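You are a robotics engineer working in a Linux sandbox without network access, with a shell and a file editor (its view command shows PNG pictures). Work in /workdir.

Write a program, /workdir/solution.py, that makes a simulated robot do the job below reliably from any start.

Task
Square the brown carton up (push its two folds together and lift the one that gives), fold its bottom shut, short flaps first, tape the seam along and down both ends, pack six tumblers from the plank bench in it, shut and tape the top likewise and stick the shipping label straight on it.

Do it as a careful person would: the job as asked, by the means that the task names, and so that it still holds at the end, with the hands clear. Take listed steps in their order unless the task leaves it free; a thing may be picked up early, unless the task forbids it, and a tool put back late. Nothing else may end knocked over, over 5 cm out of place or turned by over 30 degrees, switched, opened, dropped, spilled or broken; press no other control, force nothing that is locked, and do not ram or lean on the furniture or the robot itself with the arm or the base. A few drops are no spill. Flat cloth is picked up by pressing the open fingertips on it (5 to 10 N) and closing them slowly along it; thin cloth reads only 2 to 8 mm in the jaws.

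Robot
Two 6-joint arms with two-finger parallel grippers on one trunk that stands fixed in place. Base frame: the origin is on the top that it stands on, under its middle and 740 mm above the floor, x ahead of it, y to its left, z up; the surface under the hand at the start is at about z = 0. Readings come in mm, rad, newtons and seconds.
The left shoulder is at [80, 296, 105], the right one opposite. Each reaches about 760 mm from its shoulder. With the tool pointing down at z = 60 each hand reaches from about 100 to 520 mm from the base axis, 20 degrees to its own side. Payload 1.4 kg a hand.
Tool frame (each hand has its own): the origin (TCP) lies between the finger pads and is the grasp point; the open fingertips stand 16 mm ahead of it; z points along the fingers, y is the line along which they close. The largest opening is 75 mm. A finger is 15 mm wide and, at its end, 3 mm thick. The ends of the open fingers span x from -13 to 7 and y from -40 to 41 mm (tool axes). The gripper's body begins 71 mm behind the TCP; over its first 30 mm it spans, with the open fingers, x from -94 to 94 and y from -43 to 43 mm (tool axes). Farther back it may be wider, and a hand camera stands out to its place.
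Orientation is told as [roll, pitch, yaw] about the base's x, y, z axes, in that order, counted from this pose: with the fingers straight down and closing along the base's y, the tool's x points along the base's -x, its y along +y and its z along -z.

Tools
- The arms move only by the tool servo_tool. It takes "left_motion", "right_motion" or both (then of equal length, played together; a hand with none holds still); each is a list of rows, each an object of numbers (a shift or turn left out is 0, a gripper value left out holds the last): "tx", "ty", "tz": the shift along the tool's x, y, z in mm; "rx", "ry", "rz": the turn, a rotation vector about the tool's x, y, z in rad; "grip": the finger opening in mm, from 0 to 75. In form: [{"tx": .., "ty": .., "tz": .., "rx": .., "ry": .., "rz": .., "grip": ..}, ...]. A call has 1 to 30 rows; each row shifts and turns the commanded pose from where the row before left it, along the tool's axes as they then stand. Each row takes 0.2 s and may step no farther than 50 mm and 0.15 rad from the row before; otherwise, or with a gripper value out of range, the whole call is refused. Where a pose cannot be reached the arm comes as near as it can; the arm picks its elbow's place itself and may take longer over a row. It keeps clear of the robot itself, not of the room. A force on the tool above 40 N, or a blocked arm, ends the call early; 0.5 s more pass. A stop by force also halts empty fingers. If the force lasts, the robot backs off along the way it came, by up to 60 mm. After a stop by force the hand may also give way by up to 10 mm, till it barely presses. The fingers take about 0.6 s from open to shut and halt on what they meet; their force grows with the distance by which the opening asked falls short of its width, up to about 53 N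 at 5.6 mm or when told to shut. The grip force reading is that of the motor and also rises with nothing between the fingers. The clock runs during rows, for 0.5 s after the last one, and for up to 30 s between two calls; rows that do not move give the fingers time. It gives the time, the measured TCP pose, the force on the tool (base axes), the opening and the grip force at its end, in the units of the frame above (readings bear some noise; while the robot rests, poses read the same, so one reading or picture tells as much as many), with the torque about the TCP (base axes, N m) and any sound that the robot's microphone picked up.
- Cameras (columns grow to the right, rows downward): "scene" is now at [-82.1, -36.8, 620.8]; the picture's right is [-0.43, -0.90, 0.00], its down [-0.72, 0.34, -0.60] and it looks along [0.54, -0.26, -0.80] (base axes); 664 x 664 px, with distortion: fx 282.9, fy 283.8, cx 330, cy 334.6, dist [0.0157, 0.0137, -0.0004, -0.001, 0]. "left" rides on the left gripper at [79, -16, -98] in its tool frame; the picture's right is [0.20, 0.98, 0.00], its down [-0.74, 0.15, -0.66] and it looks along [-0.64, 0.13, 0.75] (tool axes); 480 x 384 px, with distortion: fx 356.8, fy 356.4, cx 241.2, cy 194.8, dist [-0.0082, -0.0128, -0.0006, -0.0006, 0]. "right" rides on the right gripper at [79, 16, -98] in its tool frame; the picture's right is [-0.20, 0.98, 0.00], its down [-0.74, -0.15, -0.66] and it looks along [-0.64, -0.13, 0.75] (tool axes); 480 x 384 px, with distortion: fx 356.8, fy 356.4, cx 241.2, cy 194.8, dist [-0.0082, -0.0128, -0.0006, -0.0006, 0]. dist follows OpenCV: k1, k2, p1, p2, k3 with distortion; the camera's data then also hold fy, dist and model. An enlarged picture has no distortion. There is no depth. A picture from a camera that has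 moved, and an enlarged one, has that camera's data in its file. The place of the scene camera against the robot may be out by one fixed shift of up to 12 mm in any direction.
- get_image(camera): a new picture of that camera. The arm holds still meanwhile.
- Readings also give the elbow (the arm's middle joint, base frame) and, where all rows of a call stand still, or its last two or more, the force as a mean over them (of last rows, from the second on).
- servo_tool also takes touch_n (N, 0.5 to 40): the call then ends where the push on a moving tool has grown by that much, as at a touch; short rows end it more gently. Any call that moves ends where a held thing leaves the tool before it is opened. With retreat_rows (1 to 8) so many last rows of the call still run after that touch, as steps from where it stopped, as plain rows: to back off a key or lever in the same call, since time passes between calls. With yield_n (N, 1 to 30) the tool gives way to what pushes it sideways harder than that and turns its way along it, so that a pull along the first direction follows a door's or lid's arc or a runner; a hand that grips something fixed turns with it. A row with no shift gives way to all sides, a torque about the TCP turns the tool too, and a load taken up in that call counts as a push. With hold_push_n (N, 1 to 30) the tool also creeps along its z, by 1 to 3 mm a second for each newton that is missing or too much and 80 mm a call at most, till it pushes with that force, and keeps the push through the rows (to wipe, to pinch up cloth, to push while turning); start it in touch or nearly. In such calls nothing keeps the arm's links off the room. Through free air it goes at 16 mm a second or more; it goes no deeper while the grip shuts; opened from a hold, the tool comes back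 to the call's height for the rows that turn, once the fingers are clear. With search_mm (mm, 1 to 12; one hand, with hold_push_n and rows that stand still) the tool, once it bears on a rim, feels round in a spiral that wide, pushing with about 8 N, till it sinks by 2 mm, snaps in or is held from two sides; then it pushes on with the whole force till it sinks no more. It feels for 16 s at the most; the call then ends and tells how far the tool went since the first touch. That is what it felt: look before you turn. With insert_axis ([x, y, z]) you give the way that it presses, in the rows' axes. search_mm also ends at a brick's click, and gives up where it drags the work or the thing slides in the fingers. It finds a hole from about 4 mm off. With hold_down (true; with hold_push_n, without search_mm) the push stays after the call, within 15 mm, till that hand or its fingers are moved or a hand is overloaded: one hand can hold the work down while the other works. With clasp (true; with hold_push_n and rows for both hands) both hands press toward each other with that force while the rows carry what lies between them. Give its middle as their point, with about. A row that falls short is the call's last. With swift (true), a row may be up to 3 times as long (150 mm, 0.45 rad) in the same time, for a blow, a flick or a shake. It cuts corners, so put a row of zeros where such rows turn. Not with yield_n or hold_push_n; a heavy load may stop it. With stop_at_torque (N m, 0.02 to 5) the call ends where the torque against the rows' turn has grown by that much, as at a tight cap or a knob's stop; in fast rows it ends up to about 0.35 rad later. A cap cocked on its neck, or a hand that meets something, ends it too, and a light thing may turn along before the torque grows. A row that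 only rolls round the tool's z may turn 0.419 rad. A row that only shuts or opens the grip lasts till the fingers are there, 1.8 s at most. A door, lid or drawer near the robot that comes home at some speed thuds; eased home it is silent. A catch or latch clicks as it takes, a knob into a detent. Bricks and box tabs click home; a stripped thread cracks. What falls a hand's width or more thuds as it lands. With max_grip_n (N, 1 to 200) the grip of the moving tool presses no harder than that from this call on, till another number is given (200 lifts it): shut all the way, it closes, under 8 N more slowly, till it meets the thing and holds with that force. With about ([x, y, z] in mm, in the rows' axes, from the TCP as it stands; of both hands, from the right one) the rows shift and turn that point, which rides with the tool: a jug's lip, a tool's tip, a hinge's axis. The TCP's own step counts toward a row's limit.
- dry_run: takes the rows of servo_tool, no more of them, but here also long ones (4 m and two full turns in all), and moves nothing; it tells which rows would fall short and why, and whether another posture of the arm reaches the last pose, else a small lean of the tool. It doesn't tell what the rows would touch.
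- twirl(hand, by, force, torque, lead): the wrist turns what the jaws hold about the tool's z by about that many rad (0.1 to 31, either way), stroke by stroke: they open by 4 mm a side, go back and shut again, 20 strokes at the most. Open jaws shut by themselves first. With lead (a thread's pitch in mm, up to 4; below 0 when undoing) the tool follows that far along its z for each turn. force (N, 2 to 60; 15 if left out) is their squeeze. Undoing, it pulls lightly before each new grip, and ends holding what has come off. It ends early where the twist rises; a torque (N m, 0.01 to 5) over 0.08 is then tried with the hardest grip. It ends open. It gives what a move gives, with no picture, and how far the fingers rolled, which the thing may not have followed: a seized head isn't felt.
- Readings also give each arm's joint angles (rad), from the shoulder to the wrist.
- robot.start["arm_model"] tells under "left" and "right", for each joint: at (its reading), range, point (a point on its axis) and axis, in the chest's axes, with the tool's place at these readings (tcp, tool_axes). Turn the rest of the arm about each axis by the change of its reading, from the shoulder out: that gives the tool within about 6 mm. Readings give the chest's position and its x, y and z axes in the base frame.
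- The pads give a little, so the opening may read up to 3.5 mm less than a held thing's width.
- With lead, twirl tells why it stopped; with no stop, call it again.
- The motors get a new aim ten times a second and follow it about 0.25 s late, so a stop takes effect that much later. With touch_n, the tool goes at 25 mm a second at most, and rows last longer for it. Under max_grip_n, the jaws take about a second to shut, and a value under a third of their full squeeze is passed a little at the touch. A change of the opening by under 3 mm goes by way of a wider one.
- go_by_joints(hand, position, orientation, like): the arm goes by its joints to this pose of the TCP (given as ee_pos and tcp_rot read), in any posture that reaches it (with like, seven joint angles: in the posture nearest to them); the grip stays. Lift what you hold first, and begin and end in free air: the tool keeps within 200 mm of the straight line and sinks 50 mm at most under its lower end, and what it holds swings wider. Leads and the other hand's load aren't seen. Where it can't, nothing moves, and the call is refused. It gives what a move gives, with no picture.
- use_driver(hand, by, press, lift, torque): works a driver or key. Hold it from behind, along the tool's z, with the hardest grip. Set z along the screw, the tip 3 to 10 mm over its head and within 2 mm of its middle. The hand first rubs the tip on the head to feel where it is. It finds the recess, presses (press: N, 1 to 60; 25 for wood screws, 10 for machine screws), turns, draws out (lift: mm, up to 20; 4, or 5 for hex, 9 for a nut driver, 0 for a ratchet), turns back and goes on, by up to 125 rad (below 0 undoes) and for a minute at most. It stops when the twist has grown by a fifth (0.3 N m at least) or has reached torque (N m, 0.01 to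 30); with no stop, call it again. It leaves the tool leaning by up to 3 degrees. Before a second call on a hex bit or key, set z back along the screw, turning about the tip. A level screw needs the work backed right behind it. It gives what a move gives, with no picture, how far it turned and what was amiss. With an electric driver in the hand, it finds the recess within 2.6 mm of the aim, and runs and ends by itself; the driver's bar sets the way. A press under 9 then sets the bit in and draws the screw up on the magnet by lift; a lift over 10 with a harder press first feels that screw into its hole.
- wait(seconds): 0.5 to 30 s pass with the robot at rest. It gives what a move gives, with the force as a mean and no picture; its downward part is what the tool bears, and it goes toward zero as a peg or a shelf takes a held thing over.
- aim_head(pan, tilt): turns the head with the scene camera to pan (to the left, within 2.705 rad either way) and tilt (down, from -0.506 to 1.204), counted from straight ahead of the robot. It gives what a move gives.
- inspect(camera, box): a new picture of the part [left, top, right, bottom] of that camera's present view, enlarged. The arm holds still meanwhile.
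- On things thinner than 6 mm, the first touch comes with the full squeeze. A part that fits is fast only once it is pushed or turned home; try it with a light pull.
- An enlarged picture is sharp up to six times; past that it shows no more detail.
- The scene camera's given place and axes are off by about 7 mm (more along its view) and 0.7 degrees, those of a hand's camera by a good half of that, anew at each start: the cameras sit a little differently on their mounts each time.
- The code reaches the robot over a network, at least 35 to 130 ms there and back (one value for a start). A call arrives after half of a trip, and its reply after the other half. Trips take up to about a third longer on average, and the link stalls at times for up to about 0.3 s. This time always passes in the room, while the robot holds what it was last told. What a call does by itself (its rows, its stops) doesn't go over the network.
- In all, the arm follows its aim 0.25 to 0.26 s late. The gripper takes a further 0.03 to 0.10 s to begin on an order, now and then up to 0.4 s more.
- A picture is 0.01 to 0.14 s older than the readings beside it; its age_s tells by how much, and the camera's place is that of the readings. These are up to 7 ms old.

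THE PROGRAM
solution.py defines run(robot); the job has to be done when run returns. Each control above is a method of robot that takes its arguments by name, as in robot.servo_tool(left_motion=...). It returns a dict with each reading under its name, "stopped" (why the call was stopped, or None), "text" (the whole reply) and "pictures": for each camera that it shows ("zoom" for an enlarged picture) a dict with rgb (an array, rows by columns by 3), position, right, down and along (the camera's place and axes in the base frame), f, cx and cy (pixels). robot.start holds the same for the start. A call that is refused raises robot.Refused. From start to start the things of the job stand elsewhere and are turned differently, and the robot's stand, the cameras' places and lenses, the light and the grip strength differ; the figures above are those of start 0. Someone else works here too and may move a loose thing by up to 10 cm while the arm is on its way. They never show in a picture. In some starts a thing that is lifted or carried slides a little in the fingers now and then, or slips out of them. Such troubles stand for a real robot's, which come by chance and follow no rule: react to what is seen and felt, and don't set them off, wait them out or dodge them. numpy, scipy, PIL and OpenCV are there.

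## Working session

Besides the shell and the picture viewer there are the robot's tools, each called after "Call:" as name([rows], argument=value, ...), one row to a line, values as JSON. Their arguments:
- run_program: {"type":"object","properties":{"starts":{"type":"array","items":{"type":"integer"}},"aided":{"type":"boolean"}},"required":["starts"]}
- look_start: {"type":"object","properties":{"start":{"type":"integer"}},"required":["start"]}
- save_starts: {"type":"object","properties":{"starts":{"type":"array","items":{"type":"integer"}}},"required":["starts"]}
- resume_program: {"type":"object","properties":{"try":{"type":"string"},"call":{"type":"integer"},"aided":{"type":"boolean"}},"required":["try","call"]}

Start 0 reads:
clock: 0.0
left_ee_pos: [386.9, 221.2, 133.8]
left_tcp_rot: [0.0, 0.017, 0.0]
left_force: [0.8, -0.1, 0.3]
left_torque: [-0.02, 0.05, 0.01]
left_finger_gap: 75.0
left_grip_force: 0.1
left_joint angles: [0.208, 0.44, 0.0, 1.253, 1.464, 1.567, 0.208]
left_elbow: [191.9, 275.2, 345.7]
right_ee_pos: [396.8, -296.6, 122.0]
right_tcp_rot: [0.005, 0.026, 0.003]
right_force: [0.2, 0.6, -0.5]
right_torque: [0.02, 0.03, 0.0]
right_finger_gap: 75.0
right_grip_force: 0.0
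right_joint angles: [0.007, 0.452, 0.0, 1.285, 1.429, 1.566, 0.005]
right_elbow: [194.0, -296.3, 342.6]
chest position: [0.0, 0.1, 105.1]
chest axes: [[1.0, 0.0, 0.0], [0.0, 1.0, 0.0], [0.0, 0.0, 1.0]]
head pan, tilt: [-0.442, 0.927]
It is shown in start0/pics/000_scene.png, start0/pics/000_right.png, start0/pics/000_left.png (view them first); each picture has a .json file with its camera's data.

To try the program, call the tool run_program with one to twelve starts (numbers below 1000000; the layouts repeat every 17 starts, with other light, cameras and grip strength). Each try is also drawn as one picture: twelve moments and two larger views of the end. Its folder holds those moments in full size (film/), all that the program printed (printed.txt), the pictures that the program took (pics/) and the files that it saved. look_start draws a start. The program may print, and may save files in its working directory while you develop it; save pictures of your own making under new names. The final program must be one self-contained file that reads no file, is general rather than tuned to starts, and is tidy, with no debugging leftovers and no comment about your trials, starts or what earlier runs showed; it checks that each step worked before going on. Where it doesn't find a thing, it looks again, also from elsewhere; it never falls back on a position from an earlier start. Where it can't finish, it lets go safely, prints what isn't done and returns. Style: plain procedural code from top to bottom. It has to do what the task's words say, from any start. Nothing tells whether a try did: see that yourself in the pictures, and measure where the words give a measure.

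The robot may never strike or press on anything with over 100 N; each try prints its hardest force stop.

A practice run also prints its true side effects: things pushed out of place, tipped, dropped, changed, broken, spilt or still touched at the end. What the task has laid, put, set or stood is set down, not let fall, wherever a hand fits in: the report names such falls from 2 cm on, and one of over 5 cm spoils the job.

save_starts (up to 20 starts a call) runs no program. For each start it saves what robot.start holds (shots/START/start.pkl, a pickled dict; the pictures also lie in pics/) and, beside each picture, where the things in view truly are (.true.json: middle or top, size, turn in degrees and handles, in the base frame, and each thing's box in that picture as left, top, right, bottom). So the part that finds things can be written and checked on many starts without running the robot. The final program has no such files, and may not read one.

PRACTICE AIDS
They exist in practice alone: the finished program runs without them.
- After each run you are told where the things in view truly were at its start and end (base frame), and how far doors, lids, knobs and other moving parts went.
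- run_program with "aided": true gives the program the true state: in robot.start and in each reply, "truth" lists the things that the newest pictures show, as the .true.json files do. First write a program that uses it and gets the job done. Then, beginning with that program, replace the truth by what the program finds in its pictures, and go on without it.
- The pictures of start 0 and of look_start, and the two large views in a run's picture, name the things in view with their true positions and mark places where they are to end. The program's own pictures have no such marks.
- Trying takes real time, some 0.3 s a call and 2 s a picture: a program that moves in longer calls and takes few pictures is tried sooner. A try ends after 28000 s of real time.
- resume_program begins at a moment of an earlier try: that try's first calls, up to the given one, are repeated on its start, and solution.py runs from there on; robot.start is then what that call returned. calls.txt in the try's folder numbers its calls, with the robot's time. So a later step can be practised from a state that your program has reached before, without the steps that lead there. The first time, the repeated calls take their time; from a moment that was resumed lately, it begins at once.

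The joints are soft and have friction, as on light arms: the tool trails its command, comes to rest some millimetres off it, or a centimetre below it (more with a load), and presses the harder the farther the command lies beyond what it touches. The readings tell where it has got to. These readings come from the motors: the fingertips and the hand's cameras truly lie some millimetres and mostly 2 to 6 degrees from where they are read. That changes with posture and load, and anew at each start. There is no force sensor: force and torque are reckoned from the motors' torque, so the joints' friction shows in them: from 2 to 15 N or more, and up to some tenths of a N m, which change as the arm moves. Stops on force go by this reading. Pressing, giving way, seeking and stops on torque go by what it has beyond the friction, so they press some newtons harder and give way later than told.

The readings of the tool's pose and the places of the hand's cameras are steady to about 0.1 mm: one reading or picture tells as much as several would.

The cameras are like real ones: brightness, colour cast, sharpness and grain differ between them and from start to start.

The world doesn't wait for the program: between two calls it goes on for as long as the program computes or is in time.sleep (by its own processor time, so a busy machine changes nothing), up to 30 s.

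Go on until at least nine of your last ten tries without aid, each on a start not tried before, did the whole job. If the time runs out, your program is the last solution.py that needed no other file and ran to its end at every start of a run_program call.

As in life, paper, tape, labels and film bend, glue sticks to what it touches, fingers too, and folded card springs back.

```bash
cd /workdir; ls -laR . | head -50; cat start0/pics/*.json; nproc; free -g; python3 -c "import sys; print(sys.version)"; pip list 2>/dev/null
```

```text
.:
total 16
drwxr-xr-x  4 agent agent 4096 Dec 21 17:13 .
drwxr-xr-x 22 root  root  4096 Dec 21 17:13 ..
drwxr-xr-x  2 agent agent 4096 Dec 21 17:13 pics
drwxr-xr-x  3 agent agent 4096 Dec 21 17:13 start0

./pics:
total 8
drwxr-xr-x 2 agent agent 4096 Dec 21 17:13 .
drwxr-xr-x 4 agent agent 4096 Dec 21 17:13 ..

./start0:
total 12
drwxr-xr-x 3 agent agent 4096 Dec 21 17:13 .
drwxr-xr-x 4 agent agent 4096 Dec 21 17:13 ..
drwxr-xr-x 2 agent agent 4096 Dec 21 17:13 pics

./start0/pics:
total 1036
drwxr-xr-x 2 agent agent   4096 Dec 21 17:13 .
drwxr-xr-x 3 agent agent   4096 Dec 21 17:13 ..
-rw-r--r-- 1 agent agent    273 Jan  1  1970 000_left.json
-rw-r--r-- 1 agent agent 195416 Jan  1  1970 000_left.png
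-rw-r--r-- 1 agent agent    276 Jan  1  1970 000_right.json
-rw-r--r-- 1 agent agent 241289 Jan  1  1970 000_right.png
-rw-r--r-- 1 agent agent    274 Jan  1  1970 000_scene.json
-rw-r--r-- 1 agent agent 598124 Jan  1  1970 000_scene.png
{"position": [309.8, 205.1, 231.2], "right": [-0.2041, 0.979, 0.0053], "down": [0.7503, 0.153, 0.6432], "along": [0.6288, 0.1353, -0.7657], "f": 356.8, "cx": 241.2, "cy": 194.8, "fy": 356.4, "dist": [-0.0082, -0.0128, -0.0006, -0.0006, 0], "model": "radial", "age_s": 0.03}{"position": [320.2, -280.1, 222.3], "right": [0.1991, 0.98, 0.0003], "down": [0.7567, -0.1539, 0.6353], "along": [0.6226, -0.1263, -0.7723], "f": 356.8, "cx": 241.2, "cy": 194.8, "fy": 356.4, "dist": [-0.0082, -0.0128, -0.0006, -0.0006, 0], "model": "radial", "age_s": 0.057}{"position": [-82.1, -36.8, 620.8], "right": [-0.4267, -0.9044, 0.0], "down": [-0.7234, 0.3413, -0.6001], "along": [0.5428, -0.2561, -0.7999], "f": 282.9, "cx": 330.0, "cy": 334.6, "fy": 283.8, "dist": [0.0157, 0.0137, -0.0004, -0.001, 0], "model": "radial", "age_s": 0.045}2
               total        used        free      shared  buff/cache   available
Mem:               3           0           3           0           0           3
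Swap:              0           0           0
3.13.15 (main, Aug  5 2026, 12:25:43) [GCC 15.3.0]
```

View /workdir/start0/pics/000_scene.png

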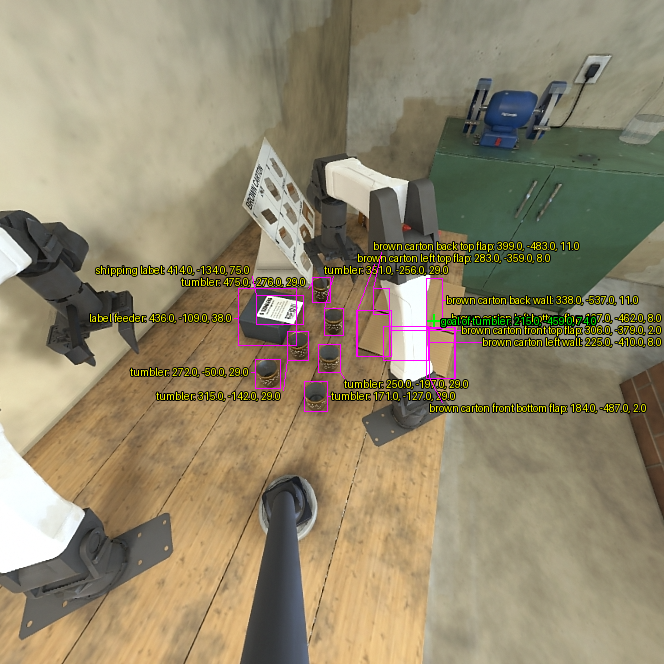

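View /workdir/start0/pics/000_left.png

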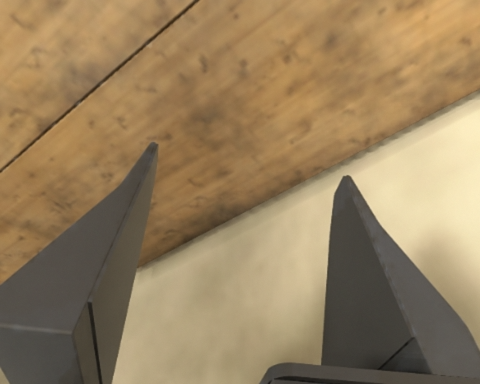

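View /workdir/start0/pics/000_right.png

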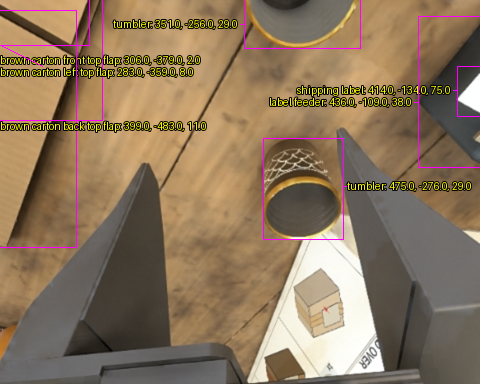

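Call:
save_starts(starts=[0,1,2,3,4,5,6,7,8,9,10,11,12,13,14,15,16])

```text
shots/0: start.pkl, pics/000_scene.true.json, pics/000_right.true.json, pics/000_left.true.json
shots/1: start.pkl, pics/000_scene.true.json, pics/000_right.true.json, pics/000_left.true.json
shots/2: start.pkl, pics/000_scene.true.json, pics/000_right.true.json, pics/000_left.true.json
shots/3: start.pkl, pics/000_scene.true.json, pics/000_right.true.json, pics/000_left.true.json
shots/4: start.pkl, pics/000_scene.true.json, pics/000_right.true.json, pics/000_left.true.json
shots/5: start.pkl, pics/000_scene.true.json, pics/000_right.true.json, pics/000_left.true.json
shots/6: start.pkl, pics/000_scene.true.json, pics/000_right.true.json, pics/000_left.true.json
shots/7: start.pkl, pics/000_scene.true.json, pics/000_right.true.json, pics/000_left.true.json
shots/8: start.pkl, pics/000_scene.true.json, pics/000_right.true.json, pics/000_left.true.json
shots/9: start.pkl, pics/000_scene.true.json, pics/000_right.true.json, pics/000_left.true.json
shots/10: start.pkl, pics/000_scene.true.json, pics/000_right.true.json, pics/000_left.true.json
shots/11: start.pkl, pics/000_scene.true.json, pics/000_right.true.json, pics/000_left.true.json
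shots/12: start.pkl, pics/000_scene.true.json, pics/000_right.true.json, pics/000_left.true.json
shots/13: start.pkl, pics/000_scene.true.json, pics/000_right.true.json, pics/000_left.true.json
shots/14: start.pkl, pics/000_scene.true.json, pics/000_right.true.json, pics/000_left.true.json
shots/15: start.pkl, pics/000_scene.true.json, pics/000_right.true.json, pics/000_left.true.json
shots/16: start.pkl, pics/000_scene.true.json, pics/000_right.true.json, pics/000_left.true.json
```

Call:
look_start(start=1)

```text
clock: 0.0
left_ee_pos: [396.7, 297.1, 117.2]
left_tcp_rot: [-0.003, 0.014, 0.0]
left_force: [-0.3, -0.4, 0.5]
left_torque: [-0.01, -0.04, 0.01]
left_finger_gap: 75.1
left_grip_force: 0.0
left_joint angles: [0.007, 0.438, 0.0, 1.321, 1.395, 1.567, 0.007]
left_elbow: [192.0, 297.8, 344.0]
right_ee_pos: [397.0, -296.9, 122.1]
right_tcp_rot: [0.003, 0.023, -0.003]
right_force: [-0.2, 0.4, -0.3]
right_torque: [0.01, -0.02, -0.02]
right_finger_gap: 75.1
right_grip_force: 0.1
right_joint angles: [0.005, 0.45, 0.0, 1.286, 1.428, 1.567, 0.009]
right_elbow: [193.7, -297.9, 340.4]
chest position: [0.2, 0.1, 105.1]
chest axes: [[1.0, 0.0, 0.0], [0.0, 1.0, 0.0], [0.0, 0.0, 1.0]]
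head pan, tilt: [0.122, 1.047]
pictures: runs/002_start1/pics/000_scene.png, runs/002_start1/pics/000_right.png, runs/002_start1/pics/000_left.png
```

```bash
cd /workdir; ls -R shots/0 runs; cat shots/0/pics/000_scene.true.json; python3 -c "
import pickle
d=pickle.load(open('shots/0/start.pkl','rb'))
for k,v in d.items():
    if k=='pictures':
        for c,p in v.items(): print(c,{a:(b if a!='rgb' else b.shape) for a,b in p.items()})
    else: print(k,':',v)
"; python3 -c "import numpy,scipy,cv2,PIL;print(numpy.__version__,scipy.__version__,cv2.__version__,PIL.__version__)"; python3 -c "import matplotlib" ; which gcc g++
```

```text
runs:
002_start1

runs/002_start1:
pics

runs/002_start1/pics:
000_left.json
000_left.png
000_right.json
000_right.png
000_scene.json
000_scene.png

shots/0:
pics
start.pkl

shots/0/pics:
000_left.json
000_left.png
000_left.true.json
000_right.json
000_right.png
000_right.true.json
000_scene.json
000_scene.png
000_scene.true.json
{"time_s": 0.0, "things": [{"name": "tumbler", "centre": [315.0, -142.0, 29.0], "size": [49.0, 47.0, 58.0], "yaw": -34.0, "tilt": 0, "foot_top_z": [0.0, 58.0], "box": [287, 331, 308, 360]}, {"name": "brown carton inside", "top": [215.0, -459.0, 74.0], "size": [188.0, 128.0], "yaw": -48.0}, {"name": "tumbler", "centre": [351.0, -256.0, 29.0], "size": [49.0, 47.0, 58.0], "yaw": -64.0, "tilt": 0, "foot_top_z": [0.0, 58.0], "box": [324, 308, 343, 335]}, {"name": "tumbler", "centre": [171.0, -127.0, 29.0], "size": [49.0, 47.0, 58.0], "yaw": -77.0, "tilt": 0, "foot_top_z": [0.0, 58.0], "box": [304, 381, 327, 411]}, {"name": "tumbler", "centre": [250.0, -197.0, 29.0], "size": [49.0, 47.0, 58.0], "yaw": -54.0, "tilt": 0, "foot_top_z": [0.0, 58.0], "box": [318, 344, 340, 372]}, {"name": "tumbler", "centre": [475.0, -276.0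, 29.0], "size": [49.0, 47.0, 58.0], "yaw": -133.0, "tilt": 0, "foot_top_z": [0.0, 58.0], "box": [312, 277, 330, 302]}, {"name": "tumbler", "centre": [272.0, -50.0, 29.0], "size": [49.0, 47.0, 58.0], "yaw": -69.0, "tilt": 0, "foot_top_z": [0.0, 58.0], "box": [255, 359, 280, 388]}, {"name": "shipping label", "centre": [414.0, -134.0, 75.0], "size": [76.0, 100.0, 0.0], "yaw": -40.0, "tilt": 0, "foot_top_z": [74.0, 76.0], "box": [256, 295, 303, 324]}, {"name": "brown carton front top flap", "centre": [306.0, -379.0, 2.0], "handles": [[326.0, -361.0, 2.0]], "moves": "turns", "axis": [0.66, -0.75, 0.0], "pivot": [279.0, -402.0, 2.0], "now": 0.0, "shut_open": [90.0, 0.0], "box": [356, 310, 389, 356]}, {"name": "brown carton left top flap", "centre": [283.0, -359.0, 8.0], "handles": [[303.0, -341.0, 8.0]], "moves": "turns", "axis": [-0.66, 0.75, -0.03], "pivot": [256.0, -383.0, 8.0], "now": 0.0, "shut_open": [90.0, 0.0], "box": [357, 310, 391, 356]}, {"name": "label feeder", "centre": [436.0, -109.0, 38.0], "size": [120.0, 118.0, 75.0], "yaw": -40.0, "tilt": 0, "foot_top_z": [0.0, 75.0], "box": [238, 288, 296, 345]}, {"name": "brown carton back top flap", "centre": [399.0, -483.0, 11.0], "handles": [[419.0, -465.0, 11.0]], "moves": "turns", "axis": [-0.66, 0.75, 0.0], "pivot": [372.0, -507.0, 11.0], "now": 0.0, "shut_open": [90.0, 0.0], "box": [373, 288, 389, 314]}, {"name": "brown carton left wall", "centre": [225.0, -410.0, 8.0], "moves": "turns", "axis": [-0.75, -0.66, 0.0], "pivot": [272.0, -463.0, 9.0], "now": 2.0, "shut_open": [90.0, 0.0], "box": [383, 326, 428, 360]}, {"name": "brown carton back wall", "centre": [338.0, -537.0, 11.0], "moves": "turns", "axis": [-0.75, -0.66, 0.0], "pivot": [405.0, -612.0, 9.0], "now": 178.0, "shut_open": [90.0, 0.0], "box": [426, 278, 442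, 328]}, {"name": "brown carton left bottom flap", "centre": [167.0, -462.0, 8.0], "handles": [[162.0, -497.0, 9.0]], "moves": "turns", "axis": [0.66, -0.75, 0.03], "pivot": [194.0, -438.0, 8.0], "now": 0.0, "shut_open": [90.0, 0.0], "box": [426, 327, 454, 378]}, {"name": "brown carton front bottom flap", "centre": [184.0, -487.0, 2.0], "handles": [[142.0, -481.0, 2.0]], "moves": "turns", "axis": [-0.66, 0.75, 0.0], "pivot": [211.0, -463.0, 2.0], "now": 0.0, "shut_open": [90.0, 0.0], "box": [429, 327, 455, 378]}]}stopped : None
text : clock: 0.0
left_ee_pos: [386.9, 221.2, 133.8]
left_tcp_rot: [0.0, 0.017, 0.0]
left_force: [0.8, -0.1, 0.3]
left_torque: [-0.02, 0.05, 0.01]
left_finger_gap: 75.0
left_grip_force: 0.1
left_joint angles: [0.208, 0.44, 0.0, 1.253, 1.464, 1.567, 0.208]
left_elbow: [191.9, 275.2, 345.7]
right_ee_pos: [396.8, -296.6, 122.0]
right_tcp_rot: [0.005, 0.026, 0.003]
right_force: [0.2, 0.6, -0.5]
right_torque: [0.02, 0.03, 0.0]
right_finger_gap: 75.0
right_grip_force: 0.0
right_joint angles: [0.007, 0.452, 0.0, 1.285, 1.429, 1.566, 0.005]
right_elbow: [194.0, -296.3, 342.6]
chest position: [0.0, 0.1, 105.1]
chest axes: [[1.0, 0.0, 0.0], [0.0, 1.0, 0.0], [0.0, 0.0, 1.0]]
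head pan, tilt: [-0.442, 0.927]
clock : 0.0
left_ee_pos : [386.9, 221.2, 133.8]
left_tcp_rot : [0.0, 0.017, 0.0]
left_force : [0.8, -0.1, 0.3]
left_torque : [-0.02, 0.05, 0.01]
left_finger_gap : 75.0
left_grip_force : 0.1
left_joint angles : [0.208, 0.44, 0.0, 1.253, 1.464, 1.567, 0.208]
left_elbow : [191.9, 275.2, 345.7]
right_ee_pos : [396.8, -296.6, 122.0]
right_tcp_rot : [0.005, 0.026, 0.003]
right_force : [0.2, 0.6, -0.5]
right_torque : [0.02, 0.03, 0.0]
right_finger_gap : 75.0
right_grip_force : 0.0
right_joint angles : [0.007, 0.452, 0.0, 1.285, 1.429, 1.566, 0.005]
right_elbow : [194.0, -296.3, 342.6]
chest position : [0.0, 0.1, 105.1]
chest axes : [[1.0, 0.0, 0.0], [0.0, 1.0, 0.0], [0.0, 0.0, 1.0]]
head pan, tilt : [-0.442, 0.927]
scene {'position': array([-82.1, -36.8, 620.8]), 'right': array([-0.4267, -0.9044,  0.    ]), 'down': array([-0.7234,  0.3413, -0.6001]), 'along': array([ 0.5428, -0.2561, -0.7999]), 'f': 282.9, 'cx': 330.0, 'cy': 334.6, 'fy': 283.8, 'dist': array([ 0.0157,  0.0137, -0.0004, -0.001 ,  0.    ]), 'model': 'radial', 'age_s': 0.045, 'rgb': (664, 664, 3)}
right {'position': array([ 320.2, -280.1,  222.3]), 'right': array([1.991e-01, 9.800e-01, 3.000e-04]), 'down': array([ 0.7567, -0.1539,  0.6353]), 'along': array([ 0.6226, -0.1263, -0.7723]), 'f': 356.8, 'cx': 241.2, 'cy': 194.8, 'fy': 356.4, 'dist': array([-0.0082, -0.0128, -0.0006, -0.0006,  0.    ]), 'model': 'radial', 'age_s': 0.057, 'rgb': (384, 480, 3)}
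left {'position': array([309.8, 205.1, 231.2]), 'right': array([-0.2041,  0.979 ,  0.0053]), 'down': array([0.7503, 0.153 , 0.6432]), 'along': array([ 0.6288,  0.1353, -0.7657]), 'f': 356.8, 'cx': 241.2, 'cy': 194.8, 'fy': 356.4, 'dist': array([-0.0082, -0.0128, -0.0006, -0.0006,  0.    ]), 'model': 'radial', 'age_s': 0.03, 'rgb': (384, 480, 3)}
arm_model : {'left': {'at': [0.20769, 0.44052, 0.0, 1.25367, 1.46398, 1.568, 0.20787], 'range': [[-2.58309, 3.01942], [-1.53589, 2.05949], [0.0, 0.0], [0.03491, 3.05433], [-1.53589, 1.53589], [0.03491, 3.10669], [-2.05949, 2.05949]], 'point': [[60.0, 300.0, -40.9], [79.6, 295.9, 0.0], [79.6, 295.9, 0.0], [189.7, 272.6, 238.8], [434.9, 221.0, 268.2], [472.3, 213.1, 193.6], [433.1, 221.3, 158.9]], 'axis': [[0.0, 0.0, -1.0], [0.2063, 0.9785, 0.0], [0.0, 0.0, 0.0], [0.2063, 0.9785, 0.0], [0.2063, 0.9785, 0.0], [0.9784, -0.2062, -0.0167], [0.0169, -0.0007, 0.9999]], 'slides': [False, False, False, False, False, False, False], 'tcp': [386.9, 221.3, 28.7], 'tool_axes': [[-0.9999, -0.0002, 0.0169], [-0.0002, 1.0, 0.0007], [-0.0169, 0.0007, -0.9999]]}, 'right': {'at': [0.0075, 0.45239, 0.0, 1.28491, 1.4303, 1.56573, 0.00471], 'range': [[-2.58309, 3.01942], [-1.53589, 2.05949], [0.0, 0.0], [0.03491, 3.05433], [-1.53589, 1.53589], [0.03491, 3.10669], [-2.05949, 2.05949]], 'point': [[60.0, -300.0, -40.9], [80.0, -299.8, 0.0], [80.0, -299.8, 0.0], [195.4, -299.0, 237.5], [446.9, -297.1, 256.1], [484.5, -296.8, 181.1], [444.1, -297.0, 146.8]], 'axis': [[0.0, 0.0, 1.0], [-0.0075, 1.0, 0.0], [0.0, 0.0, 0.0], [-0.0075, 1.0, 0.0], [-0.0075, 1.0, 0.0], [-0.9996, -0.0075, 0.0259], [-0.0259, 0.0049, -0.9997]], 'slides': [False, False, False, False, False, False, False], 'tcp': [396.7, -296.4, 17.0], 'tool_axes': [[-0.9997, -0.0027, 0.0259], [-0.0026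, 1.0, 0.005], [-0.0259, 0.0049, -0.9997]]}}
2.3.5 1.16.1 4.12.0 12.3.0Traceback (most recent call last):
  File "<string>", line 1, in <module>
    import matplotlib
ModuleNotFoundError: No module named 'matplotlib'
which: no gcc in (/usr/local/sbin:/usr/local/bin:/usr/sbin:/usr/bin:/sbin:/bin)
which: no g++ in (/usr/local/sbin:/usr/local/bin:/usr/sbin:/usr/bin:/sbin:/bin)
```

View /workdir/runs/002_start1/pics/000_scene.png

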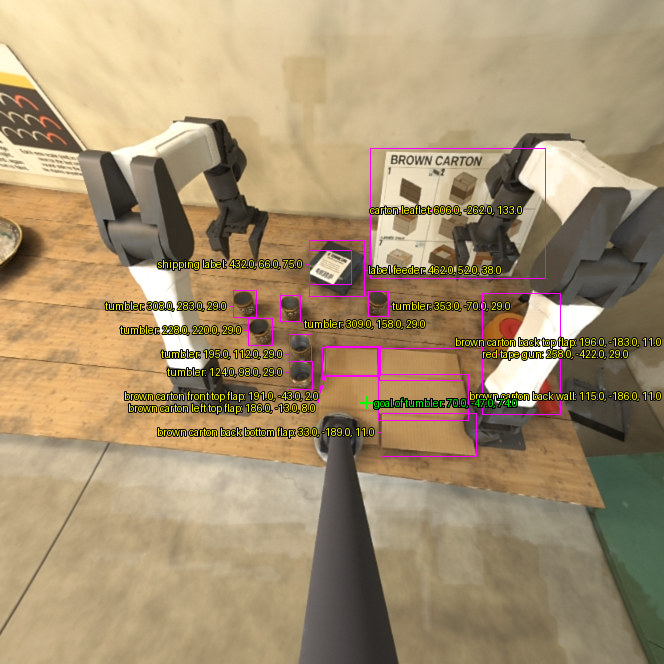

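```bash
cd /workdir; cat > mont.py <<'E'
import sys,cv2,numpy as np
def mont(files,out,cols=3,size=None,crop=None,labels=None):
    ims=[]
    for i,f in enumerate(files):
        im=cv2.imread(f) if isinstance(f,str) else f
        if crop: im=im[crop[1]:crop[3],crop[0]:crop[2]]
        if size: im=cv2.resize(im,size,interpolation=cv2.INTER_CUBIC if size[0]>im.shape[1] else cv2.INTER_AREA)
        im=im.copy()
        if labels: cv2.putText(im,str(labels[i]),(5,20),0,0.7,(0,255,255),2)
        ims.append(im)
    H=max(i.shape[0] for i in ims);W=max(i.shape[1] for i in ims)
    rows=(len(ims)+cols-1)//cols
    o=np.zeros((rows*H,cols*W,3),np.uint8)
    for k,im in enumerate(ims):
        o[k//cols*H:k//cols*H+im.shape[0],k%cols*W:k%cols*W+im.shape[1]]=im
    cv2.imwrite(out,o)
E
mkdir -p v; python3 -c "
from mont import *
mont([f'shots/{i}/pics/000_scene.png' for i in range(9)],'v/a.png',3,labels=range(9),crop=(0,80,664,580))
mont([f'shots/{i}/pics/000_scene.png' for i in range(9,17)],'v/b.png',3,labels=range(9,17),crop=(0,80,664,580))
"
python3 - <<'E'
import json
for s in range(17):
    T={}
    L=[]
    for c in ['scene','left','right']:
        for t in json.load(open(f'/workdir/shots/{s}/pics/000_{c}.true.json'))['things']:
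            k=(t['name'],tuple(t.get('centre',t.get('top'))))
            T[k]=t
    print('---',s)
    print(' tumblers',[k[1][:2] for k in T if k[0]=='tumbler'], [t['size'] for k,t in T.items() if k[0]=='tumbler'][:1])
    for k,t in T.items():
        if k[0]!='tumbler' and 'flap' not in k[0] and 'wall' not in k[0]: print('  ',k,t.get('size'),t.get('yaw'))
E
```

```text
--- 0
 tumblers [(315.0, -142.0), (351.0, -256.0), (171.0, -127.0), (250.0, -197.0), (475.0, -276.0), (272.0, -50.0)] [[49.0, 47.0, 58.0]]
   ('brown carton inside', (215.0, -459.0, 74.0)) [188.0, 128.0] -48.0
   ('shipping label', (414.0, -134.0, 75.0)) [76.0, 100.0, 0.0] -40.0
   ('label feeder', (436.0, -109.0, 38.0)) [120.0, 118.0, 75.0] -40.0
--- 1
 tumblers [(195.0, 112.0), (309.0, 158.0), (353.0, -70.0), (124.0, 98.0), (308.0, 283.0), (228.0, 220.0)] [[49.0, 47.0, 58.0]]
   ('brown carton inside', (70.0, -47.0, 74.0)) [188.0, 128.0] -88.0
   ('shipping label', (432.0, 66.0, 75.0)) [76.0, 100.0, 0.0] -114.0
   ('red tape gun', (258.0, -422.0, 29.0)) [307.0, 125.0, 58.0] 5.0
   ('carton leaflet', (606.0, -262.0, 133.0)) [420.0, 193.0, 265.0] -86.0
   ('label feeder', (462.0, 52.0, 38.0)) [120.0, 118.0, 75.0] -114.0
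--- 2
 tumblers [(269.0, 6.0), (337.0, 95.0), (184.0, 84.0), (309.0, 208.0), (212.0, 179.0), (186.0, 9.0)] [[49.0, 47.0, 58.0]]
   ('brown carton inside', (144.0, -153.0, 74.0)) [188.0, 128.0] -86.0
   ('shipping label', (384.0, -43.0, 75.0)) [76.0, 100.0, 0.0] -92.0
   ('carton leaflet', (591.0, -367.0, 133.0)) [420.0, 193.0, 265.0] -81.0
   ('label feeder', (417.0, -45.0, 38.0)) [120.0, 118.0, 75.0] -92.0
   ('red tape gun', (173.0, -487.0, 29.0)) [307.0, 125.0, 58.0] 15.0
--- 3
 tumblers [(346.0, -245.0), (414.0, -317.0), (168.0, -18.0), (226.0, -190.0), (111.0, -76.0), (283.0, -133.0)] [[49.0, 47.0, 58.0]]
   ('brown carton', (272.0, -392.0, 2.0)) [200.0, 91.0, 4.0] -45.0
   ('shipping label', (398.0, -196.0, 75.0)) [76.0, 100.0, 0.0] -45.0
   ('label feeder', (421.0, -173.0, 38.0)) [120.0, 118.0, 75.0] -45.0
--- 4
 tumblers [(239.0, -89.0), (400.0, -301.0), (239.0, -204.0), (354.0, -204.0), (296.0, -146.0), (182.0, -146.0)] [[49.0, 47.0, 58.0]]
   ('shipping label', (469.0, -267.0, 75.0)) [76.0, 100.0, 0.0] -45.0
   ('label feeder', (492.0, -243.0, 38.0)) [120.0, 118.0, 75.0] -45.0
--- 5
 tumblers [(296.0, -261.0), (182.0, -146.0), (354.0, -204.0), (239.0, -89.0), (239.0, -204.0), (515.0, -372.0)] [[49.0, 47.0, 58.0]]
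   ('shipping label', (469.0, -267.0, 75.0)) [76.0, 100.0, 0.0] -45.0
   ('label feeder', (492.0, -243.0, 38.0)) [120.0, 118.0, 75.0] -45.0
--- 6
 tumblers [(261.0, -50.0), (19.0, -126.0), (266.0, -179.0), (318.0, 9.0), (354.0, -227.0), (183.0, -140.0)] [[49.0, 47.0, 58.0]]
   ('shipping label', (364.0, -103.0, 75.0)) [76.0, 100.0, 0.0] -65.0
   ('label feeder', (394.0, -89.0, 38.0)) [120.0, 118.0, 75.0] -65.0
--- 7
 tumblers [(494.0, -409.0), (310.0, -160.0), (367.0, -217.0), (310.0, -274.0), (424.0, -274.0), (252.0, -217.0)] [[49.0, 47.0, 58.0]]
   ('brown carton', (365.0, -514.0, 2.0)) [200.0, 91.0, 4.0] -52.0
   ('brown carton inside', (334.0, -538.0, 74.0)) [188.0, 128.0] -52.0
   ('shipping label', (540.0, -337.0, 75.0)) [76.0, 100.0, 0.0] -45.0
--- 8
 tumblers [(239.0, -89.0), (296.0, -146.0), (239.0, -204.0), (182.0, -146.0), (354.0, -204.0), (296.0, -261.0)] [[49.0, 47.0, 58.0]]
   ('brown carton', (351.0, -463.0, 2.0)) [200.0, 91.0, 4.0] -54.0
   ('shipping label', (469.0, -267.0, 75.0)) [76.0, 100.0, 0.0] -45.0
   ('label feeder', (492.0, -243.0, 38.0)) [120.0, 118.0, 75.0] -45.0
--- 9
 tumblers [(189.0, 83.0), (343.0, -130.0), (199.0, 161.0), (369.0, 267.0), (278.0, 168.0), (208.0, 301.0)] [[49.0, 47.0, 58.0]]
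   ('brown carton inside', (94.0, -78.0, 74.0)) [188.0, 128.0] -91.0
   ('shipping label', (312.0, 22.0, 75.0)) [76.0, 100.0, 0.0] -81.0
   ('carton leaflet', (588.0, -196.0, 133.0)) [420.0, 193.0, 265.0] -88.0
   ('red tape gun', (194.0, -430.0, 29.0)) [307.0, 125.0, 58.0] 0.0
   ('label feeder', (344.0, 26.0, 38.0)) [120.0, 118.0, 75.0] -81.0
--- 10
 tumblers [(333.0, 63.0), (193.0, 18.0), (302.0, -44.0), (275.0, 144.0), (163.0, 197.0), (152.0, 91.0)] [[49.0, 47.0, 58.0]]
   ('brown carton inside', (109.0, -148.0, 74.0)) [188.0, 128.0] -82.0
   ('shipping label', (297.0, -167.0, 75.0)) [76.0, 100.0, 0.0] -84.0
   ('label feeder', (330.0, -163.0, 38.0)) [120.0, 118.0, 75.0] -84.0
   ('carton leaflet', (616.0, -335.0, 133.0)) [420.0, 193.0, 265.0] -90.0
   ('red tape gun', (219.0, -500.0, 29.0)) [307.0, 125.0, 58.0] -8.0
--- 11
 tumblers [(239.0, -89.0), (296.0, -146.0), (182.0, -146.0), (296.0, -261.0), (239.0, -204.0), (354.0, -204.0)] [[49.0, 47.0, 58.0]]
   ('brown carton', (309.0, -436.0, 2.0)) [200.0, 91.0, 4.0] -57.0
   ('shipping label', (469.0, -267.0, 75.0)) [76.0, 100.0, 0.0] -45.0
   ('label feeder', (492.0, -243.0, 38.0)) [120.0, 118.0, 75.0] -45.0
--- 12
 tumblers [(398.0, -177.0), (376.0, -321.0), (297.0, -277.0), (450.0, -280.0), (309.0, -126.0), (236.0, -200.0)] [[49.0, 47.0, 58.0]]
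   ('brown carton', (316.0, -478.0, 2.0)) [200.0, 91.0, 4.0] -26.0
   ('brown carton inside', (299.0, -513.0, 74.0)) [188.0, 128.0] -26.0
   ('shipping label', (552.0, -396.0, 75.0)) [76.0, 100.0, 0.0] -18.0
--- 13
 tumblers [(239.0, -89.0), (296.0, -261.0), (296.0, -146.0), (239.0, -204.0), (354.0, -204.0), (182.0, -146.0)] [[49.0, 47.0, 58.0]]
   ('shipping label', (469.0, -267.0, 75.0)) [76.0, 100.0, 0.0] -45.0
   ('label feeder', (492.0, -243.0, 38.0)) [120.0, 118.0, 75.0] -45.0
   ('carton leaflet', (802.0, -287.0, 133.0)) [420.0, 193.0, 265.0] -45.0
--- 14
 tumblers [(296.0, -146.0), (239.0, -89.0), (354.0, -204.0), (296.0, -261.0), (239.0, -204.0), (182.0, -146.0)] [[49.0, 47.0, 58.0]]
   ('shipping label', (469.0, -267.0, 75.0)) [76.0, 100.0, 0.0] -45.0
   ('label feeder', (492.0, -243.0, 38.0)) [120.0, 118.0, 75.0] -45.0
--- 15
 tumblers [(296.0, -261.0), (182.0, -146.0), (354.0, -204.0), (239.0, -89.0), (239.0, -204.0), (296.0, -146.0)] [[49.0, 47.0, 58.0]]
   ('shipping label', (469.0, -267.0, 75.0)) [76.0, 100.0, 0.0] -45.0
   ('label feeder', (492.0, -243.0, 38.0)) [120.0, 118.0, 75.0] -45.0
--- 16
 tumblers [(296.0, -261.0), (296.0, -146.0), (239.0, -89.0), (182.0, -146.0), (239.0, -204.0), (354.0, -204.0)] [[49.0, 47.0, 58.0]]
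   ('brown carton', (343.0, -463.0, 2.0)) [200.0, 91.0, 4.0] -45.0
   ('shipping label', (469.0, -267.0, 75.0)) [76.0, 100.0, 0.0] -45.0
   ('label feeder', (492.0, -243.0, 38.0)) [120.0, 118.0, 75.0] -45.0
```

View /workdir/v/a.png

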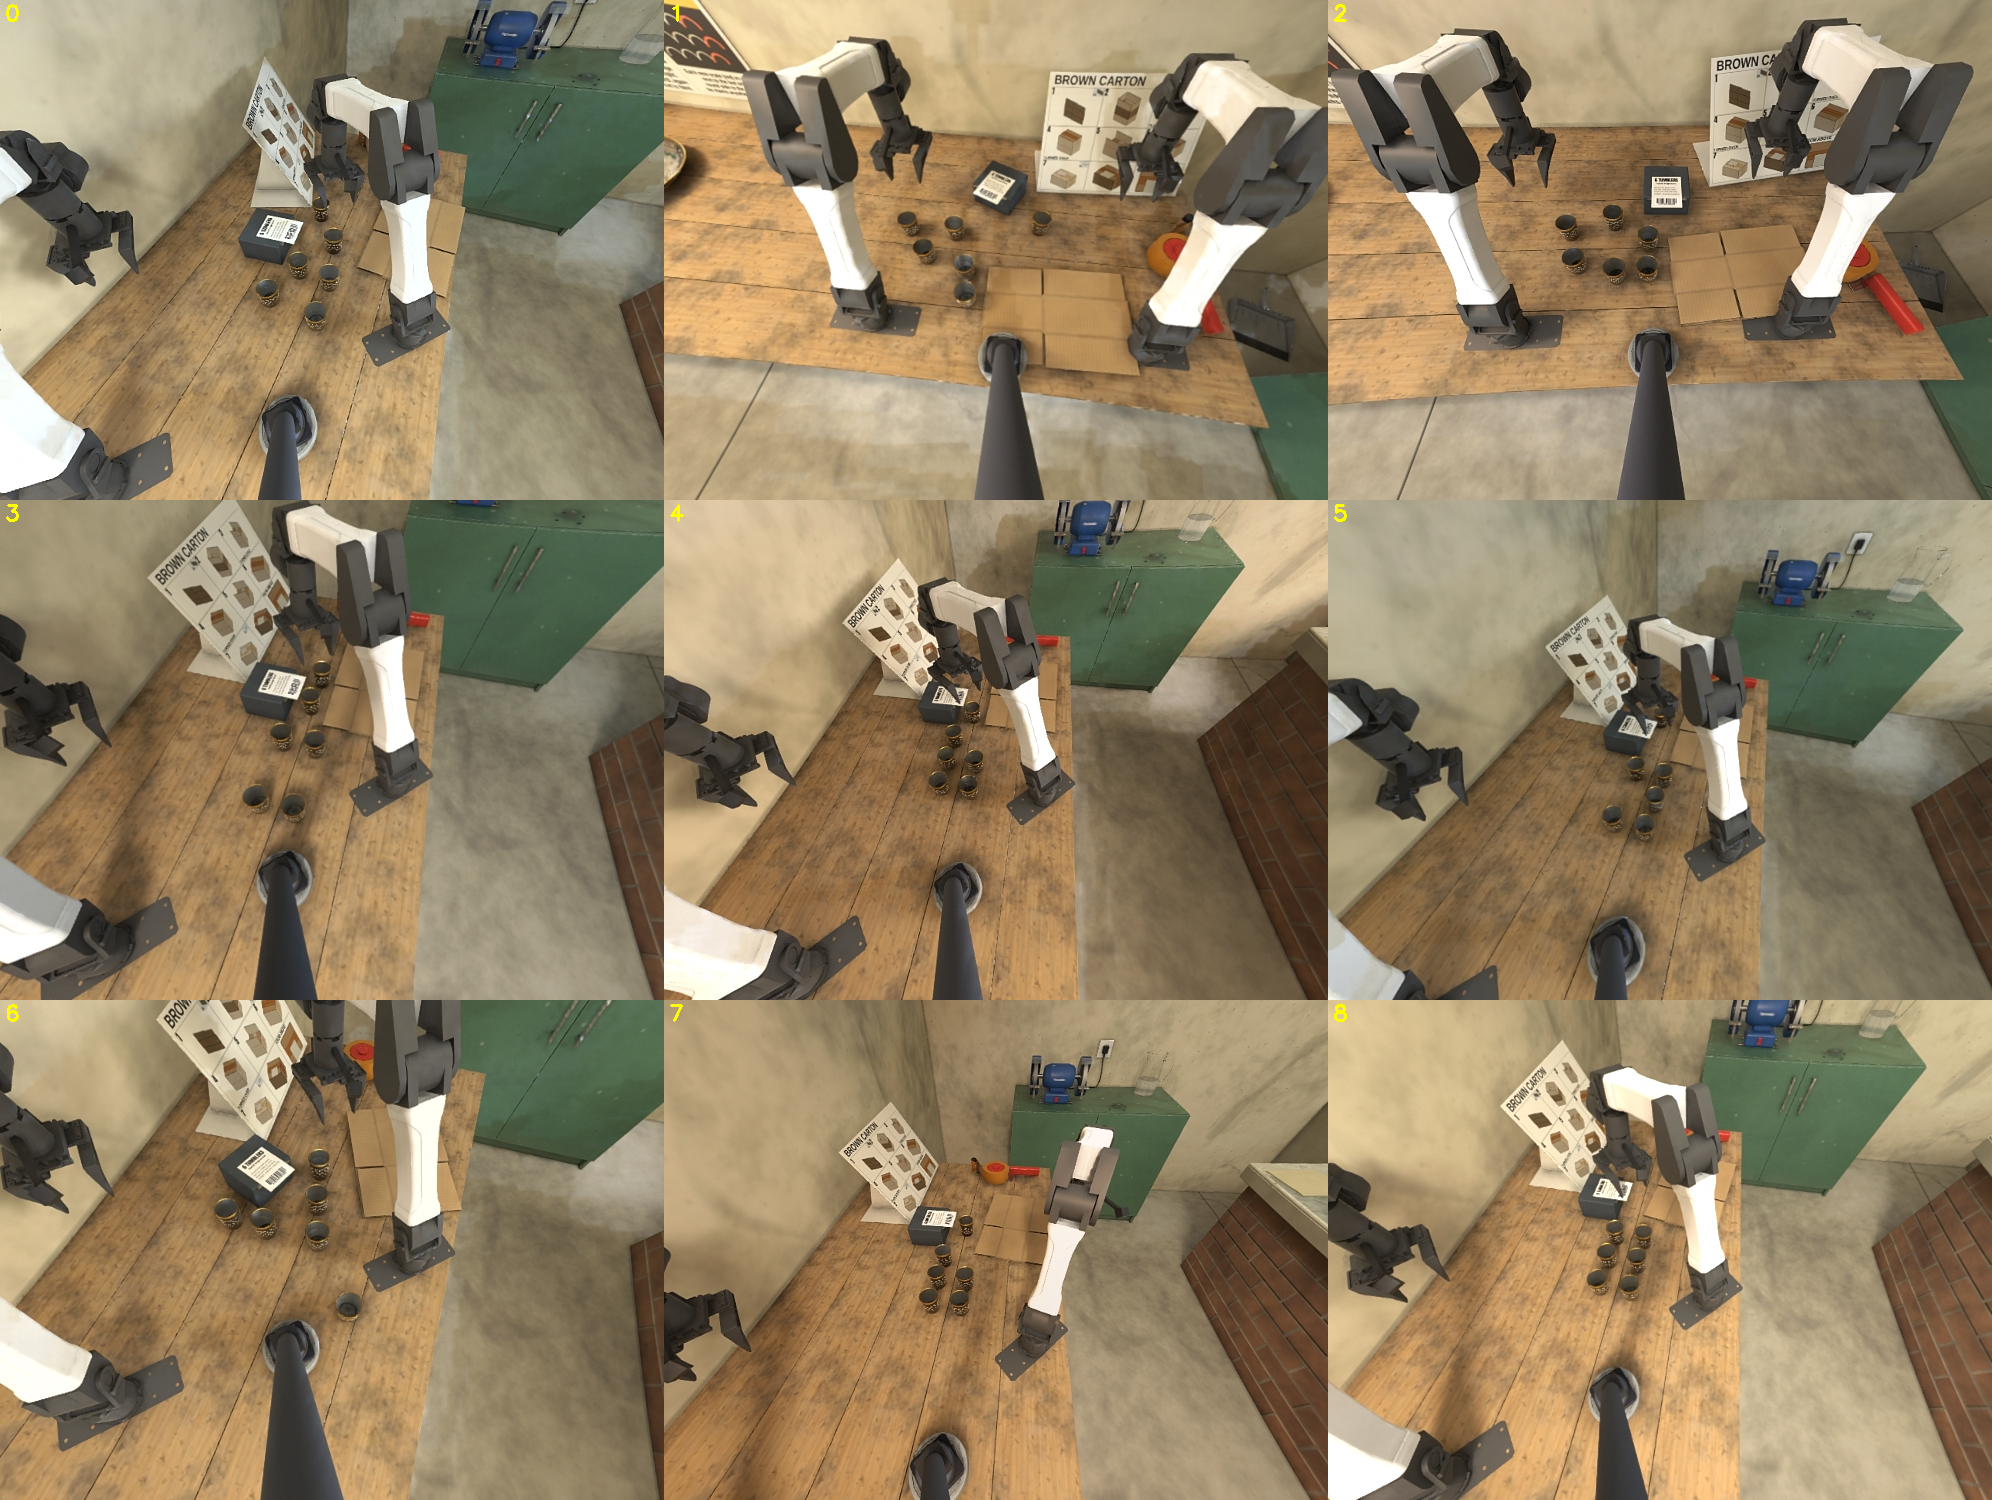

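View /workdir/v/b.png

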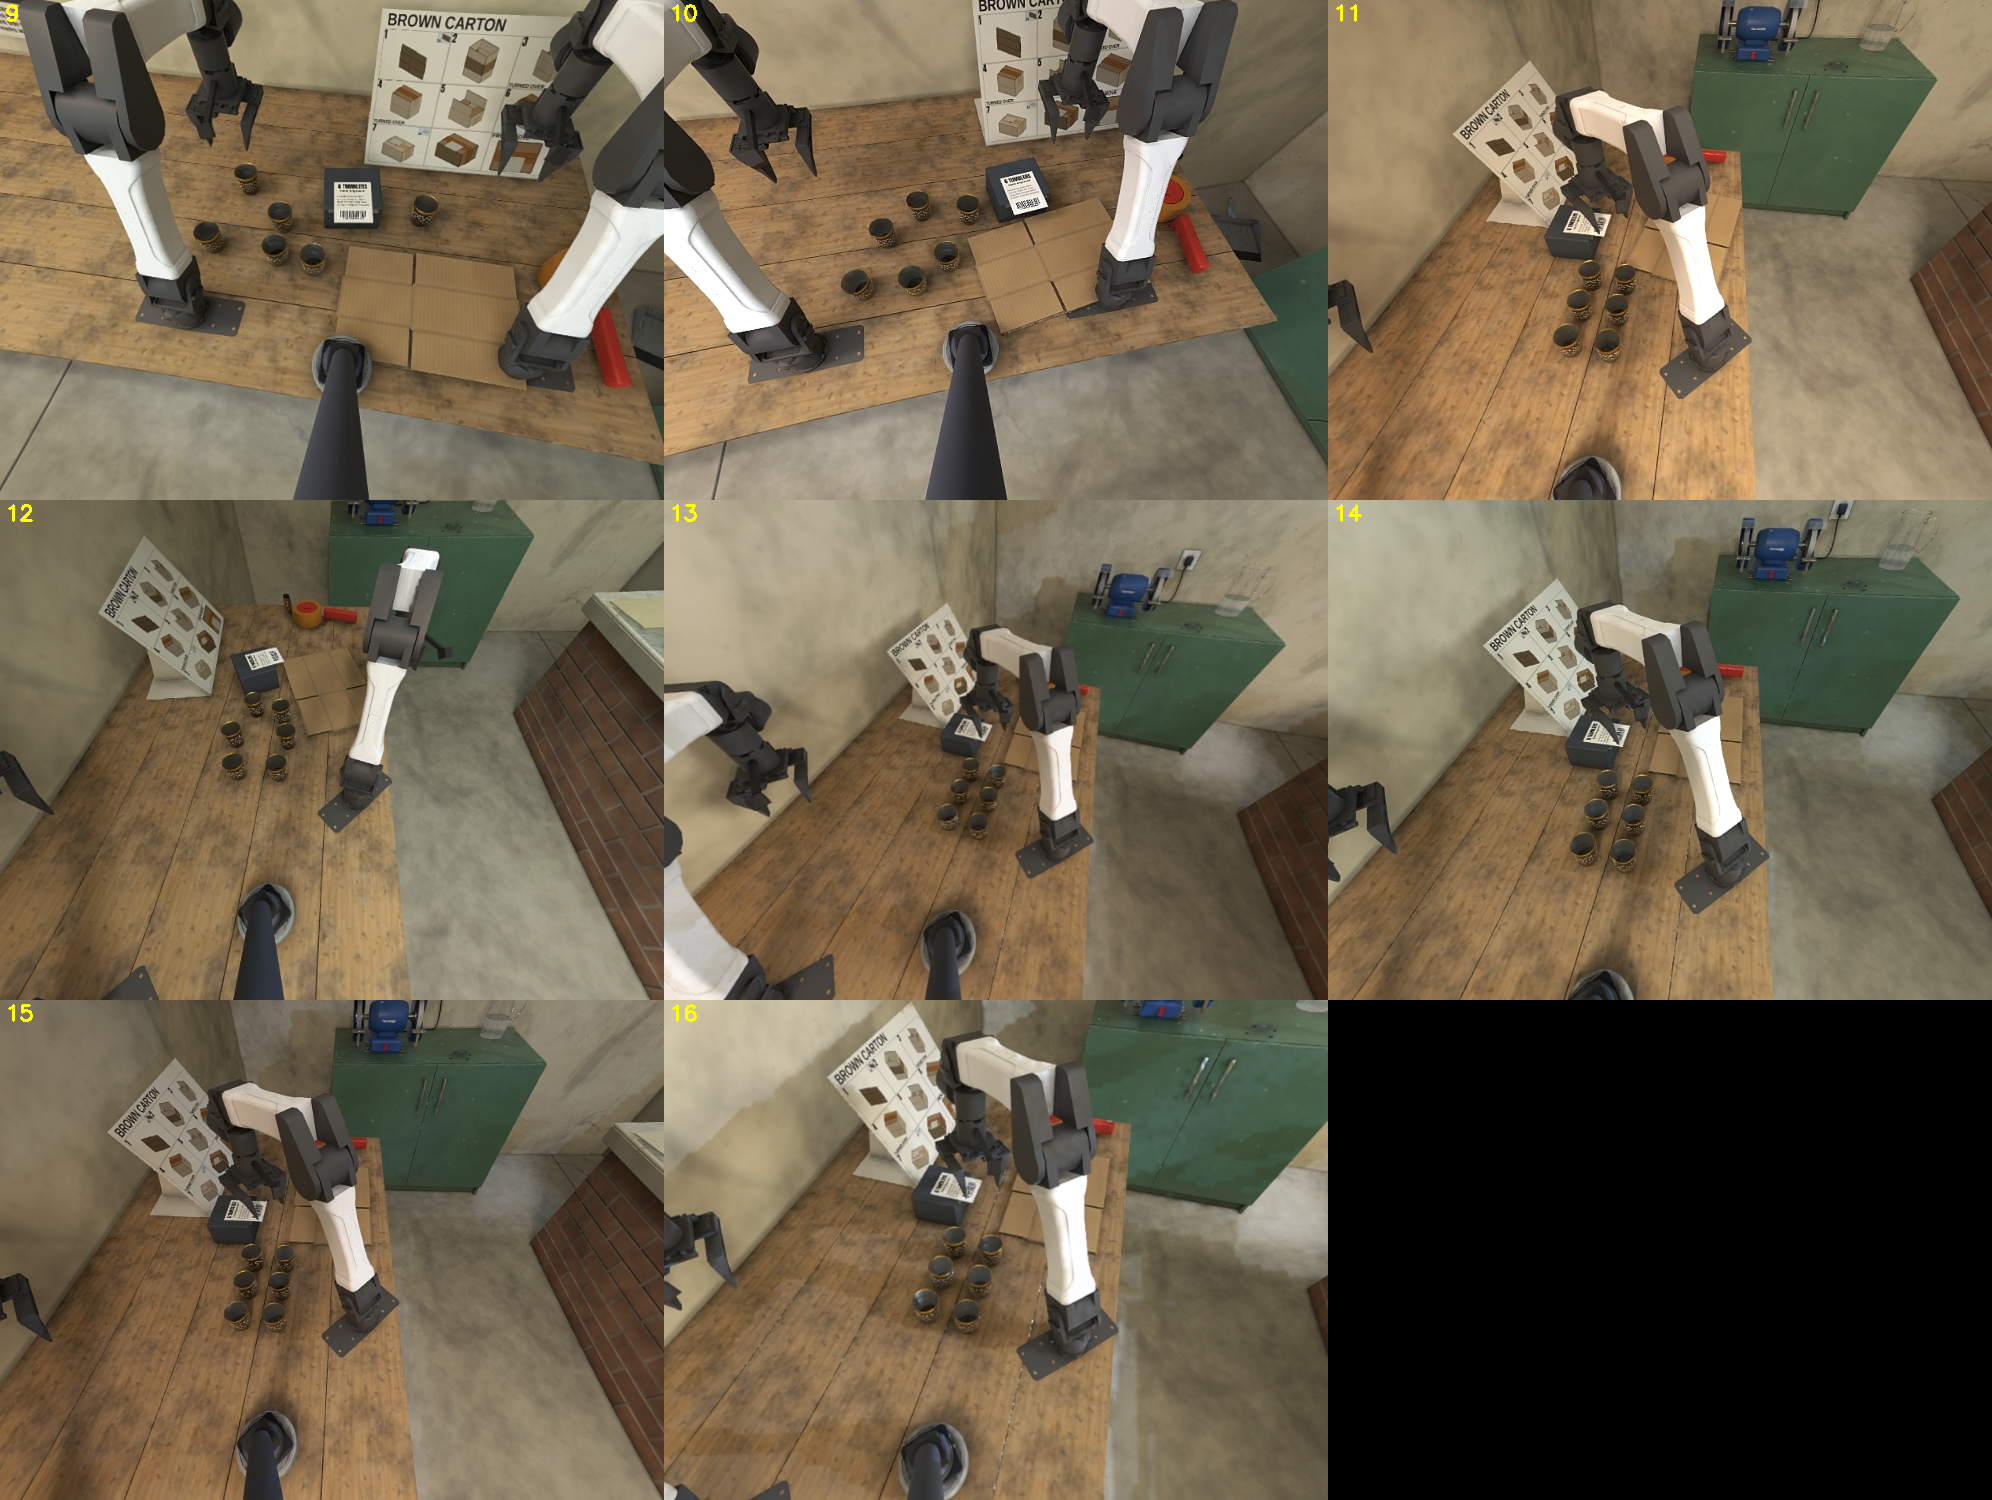

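```bash
cd /workdir; cat > solution.py <<'E'
import os, time, numpy as np
def run(robot):
    print(os.getcwd(), os.listdir('.'), os.path.exists('/workdir/mont.py'), os.cpu_count())
    print([k for k in robot.start.keys()])
    print([a for a in dir(robot) if not a.startswith('_')])
    t=time.time()
    r=robot.go_by_joints(hand='right', position=[150,-620,330], orientation=[0,0,-1.2])
    print(r['text'], time.time()-t); t=time.time()
    r=robot.inspect(camera='scene', box=[360,80,570,270])
    print(r['text'], time.time()-t); t=time.time()
    print({k:(v if k!='rgb' else v.shape) for k,v in r['pictures']['zoom'].items()})
    r=robot.inspect(camera='scene', box=[360,80,470,190])
    r=robot.inspect(camera='scene', box=[450,80,560,190])
    r=robot.inspect(camera='scene', box=[360,160,470,270])
    r=robot.inspect(camera='scene', box=[450,160,560,270])
    r=robot.inspect(camera='scene', box=[300,230,410,330])
    r=robot.inspect(camera='scene', box=[160,120,290,250])
    r=robot.inspect(camera='scene', box=[320,300,560,480])
    t=time.time()
    r=robot.get_image(camera='scene')
    print(r['text'], time.time()-t); t=time.time()
    for t_ in r.get('truth',[]): print(t_)
    r=robot.servo_tool(left_motion=[{'tz':-20}]*3)
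    print(r['text'], r.keys(), list(r['pictures']), time.time()-t); t=time.time()
    r=robot.dry_run(left_motion=[{'tx':-600}])
    print(r)
E
```

```text
(no output)
```

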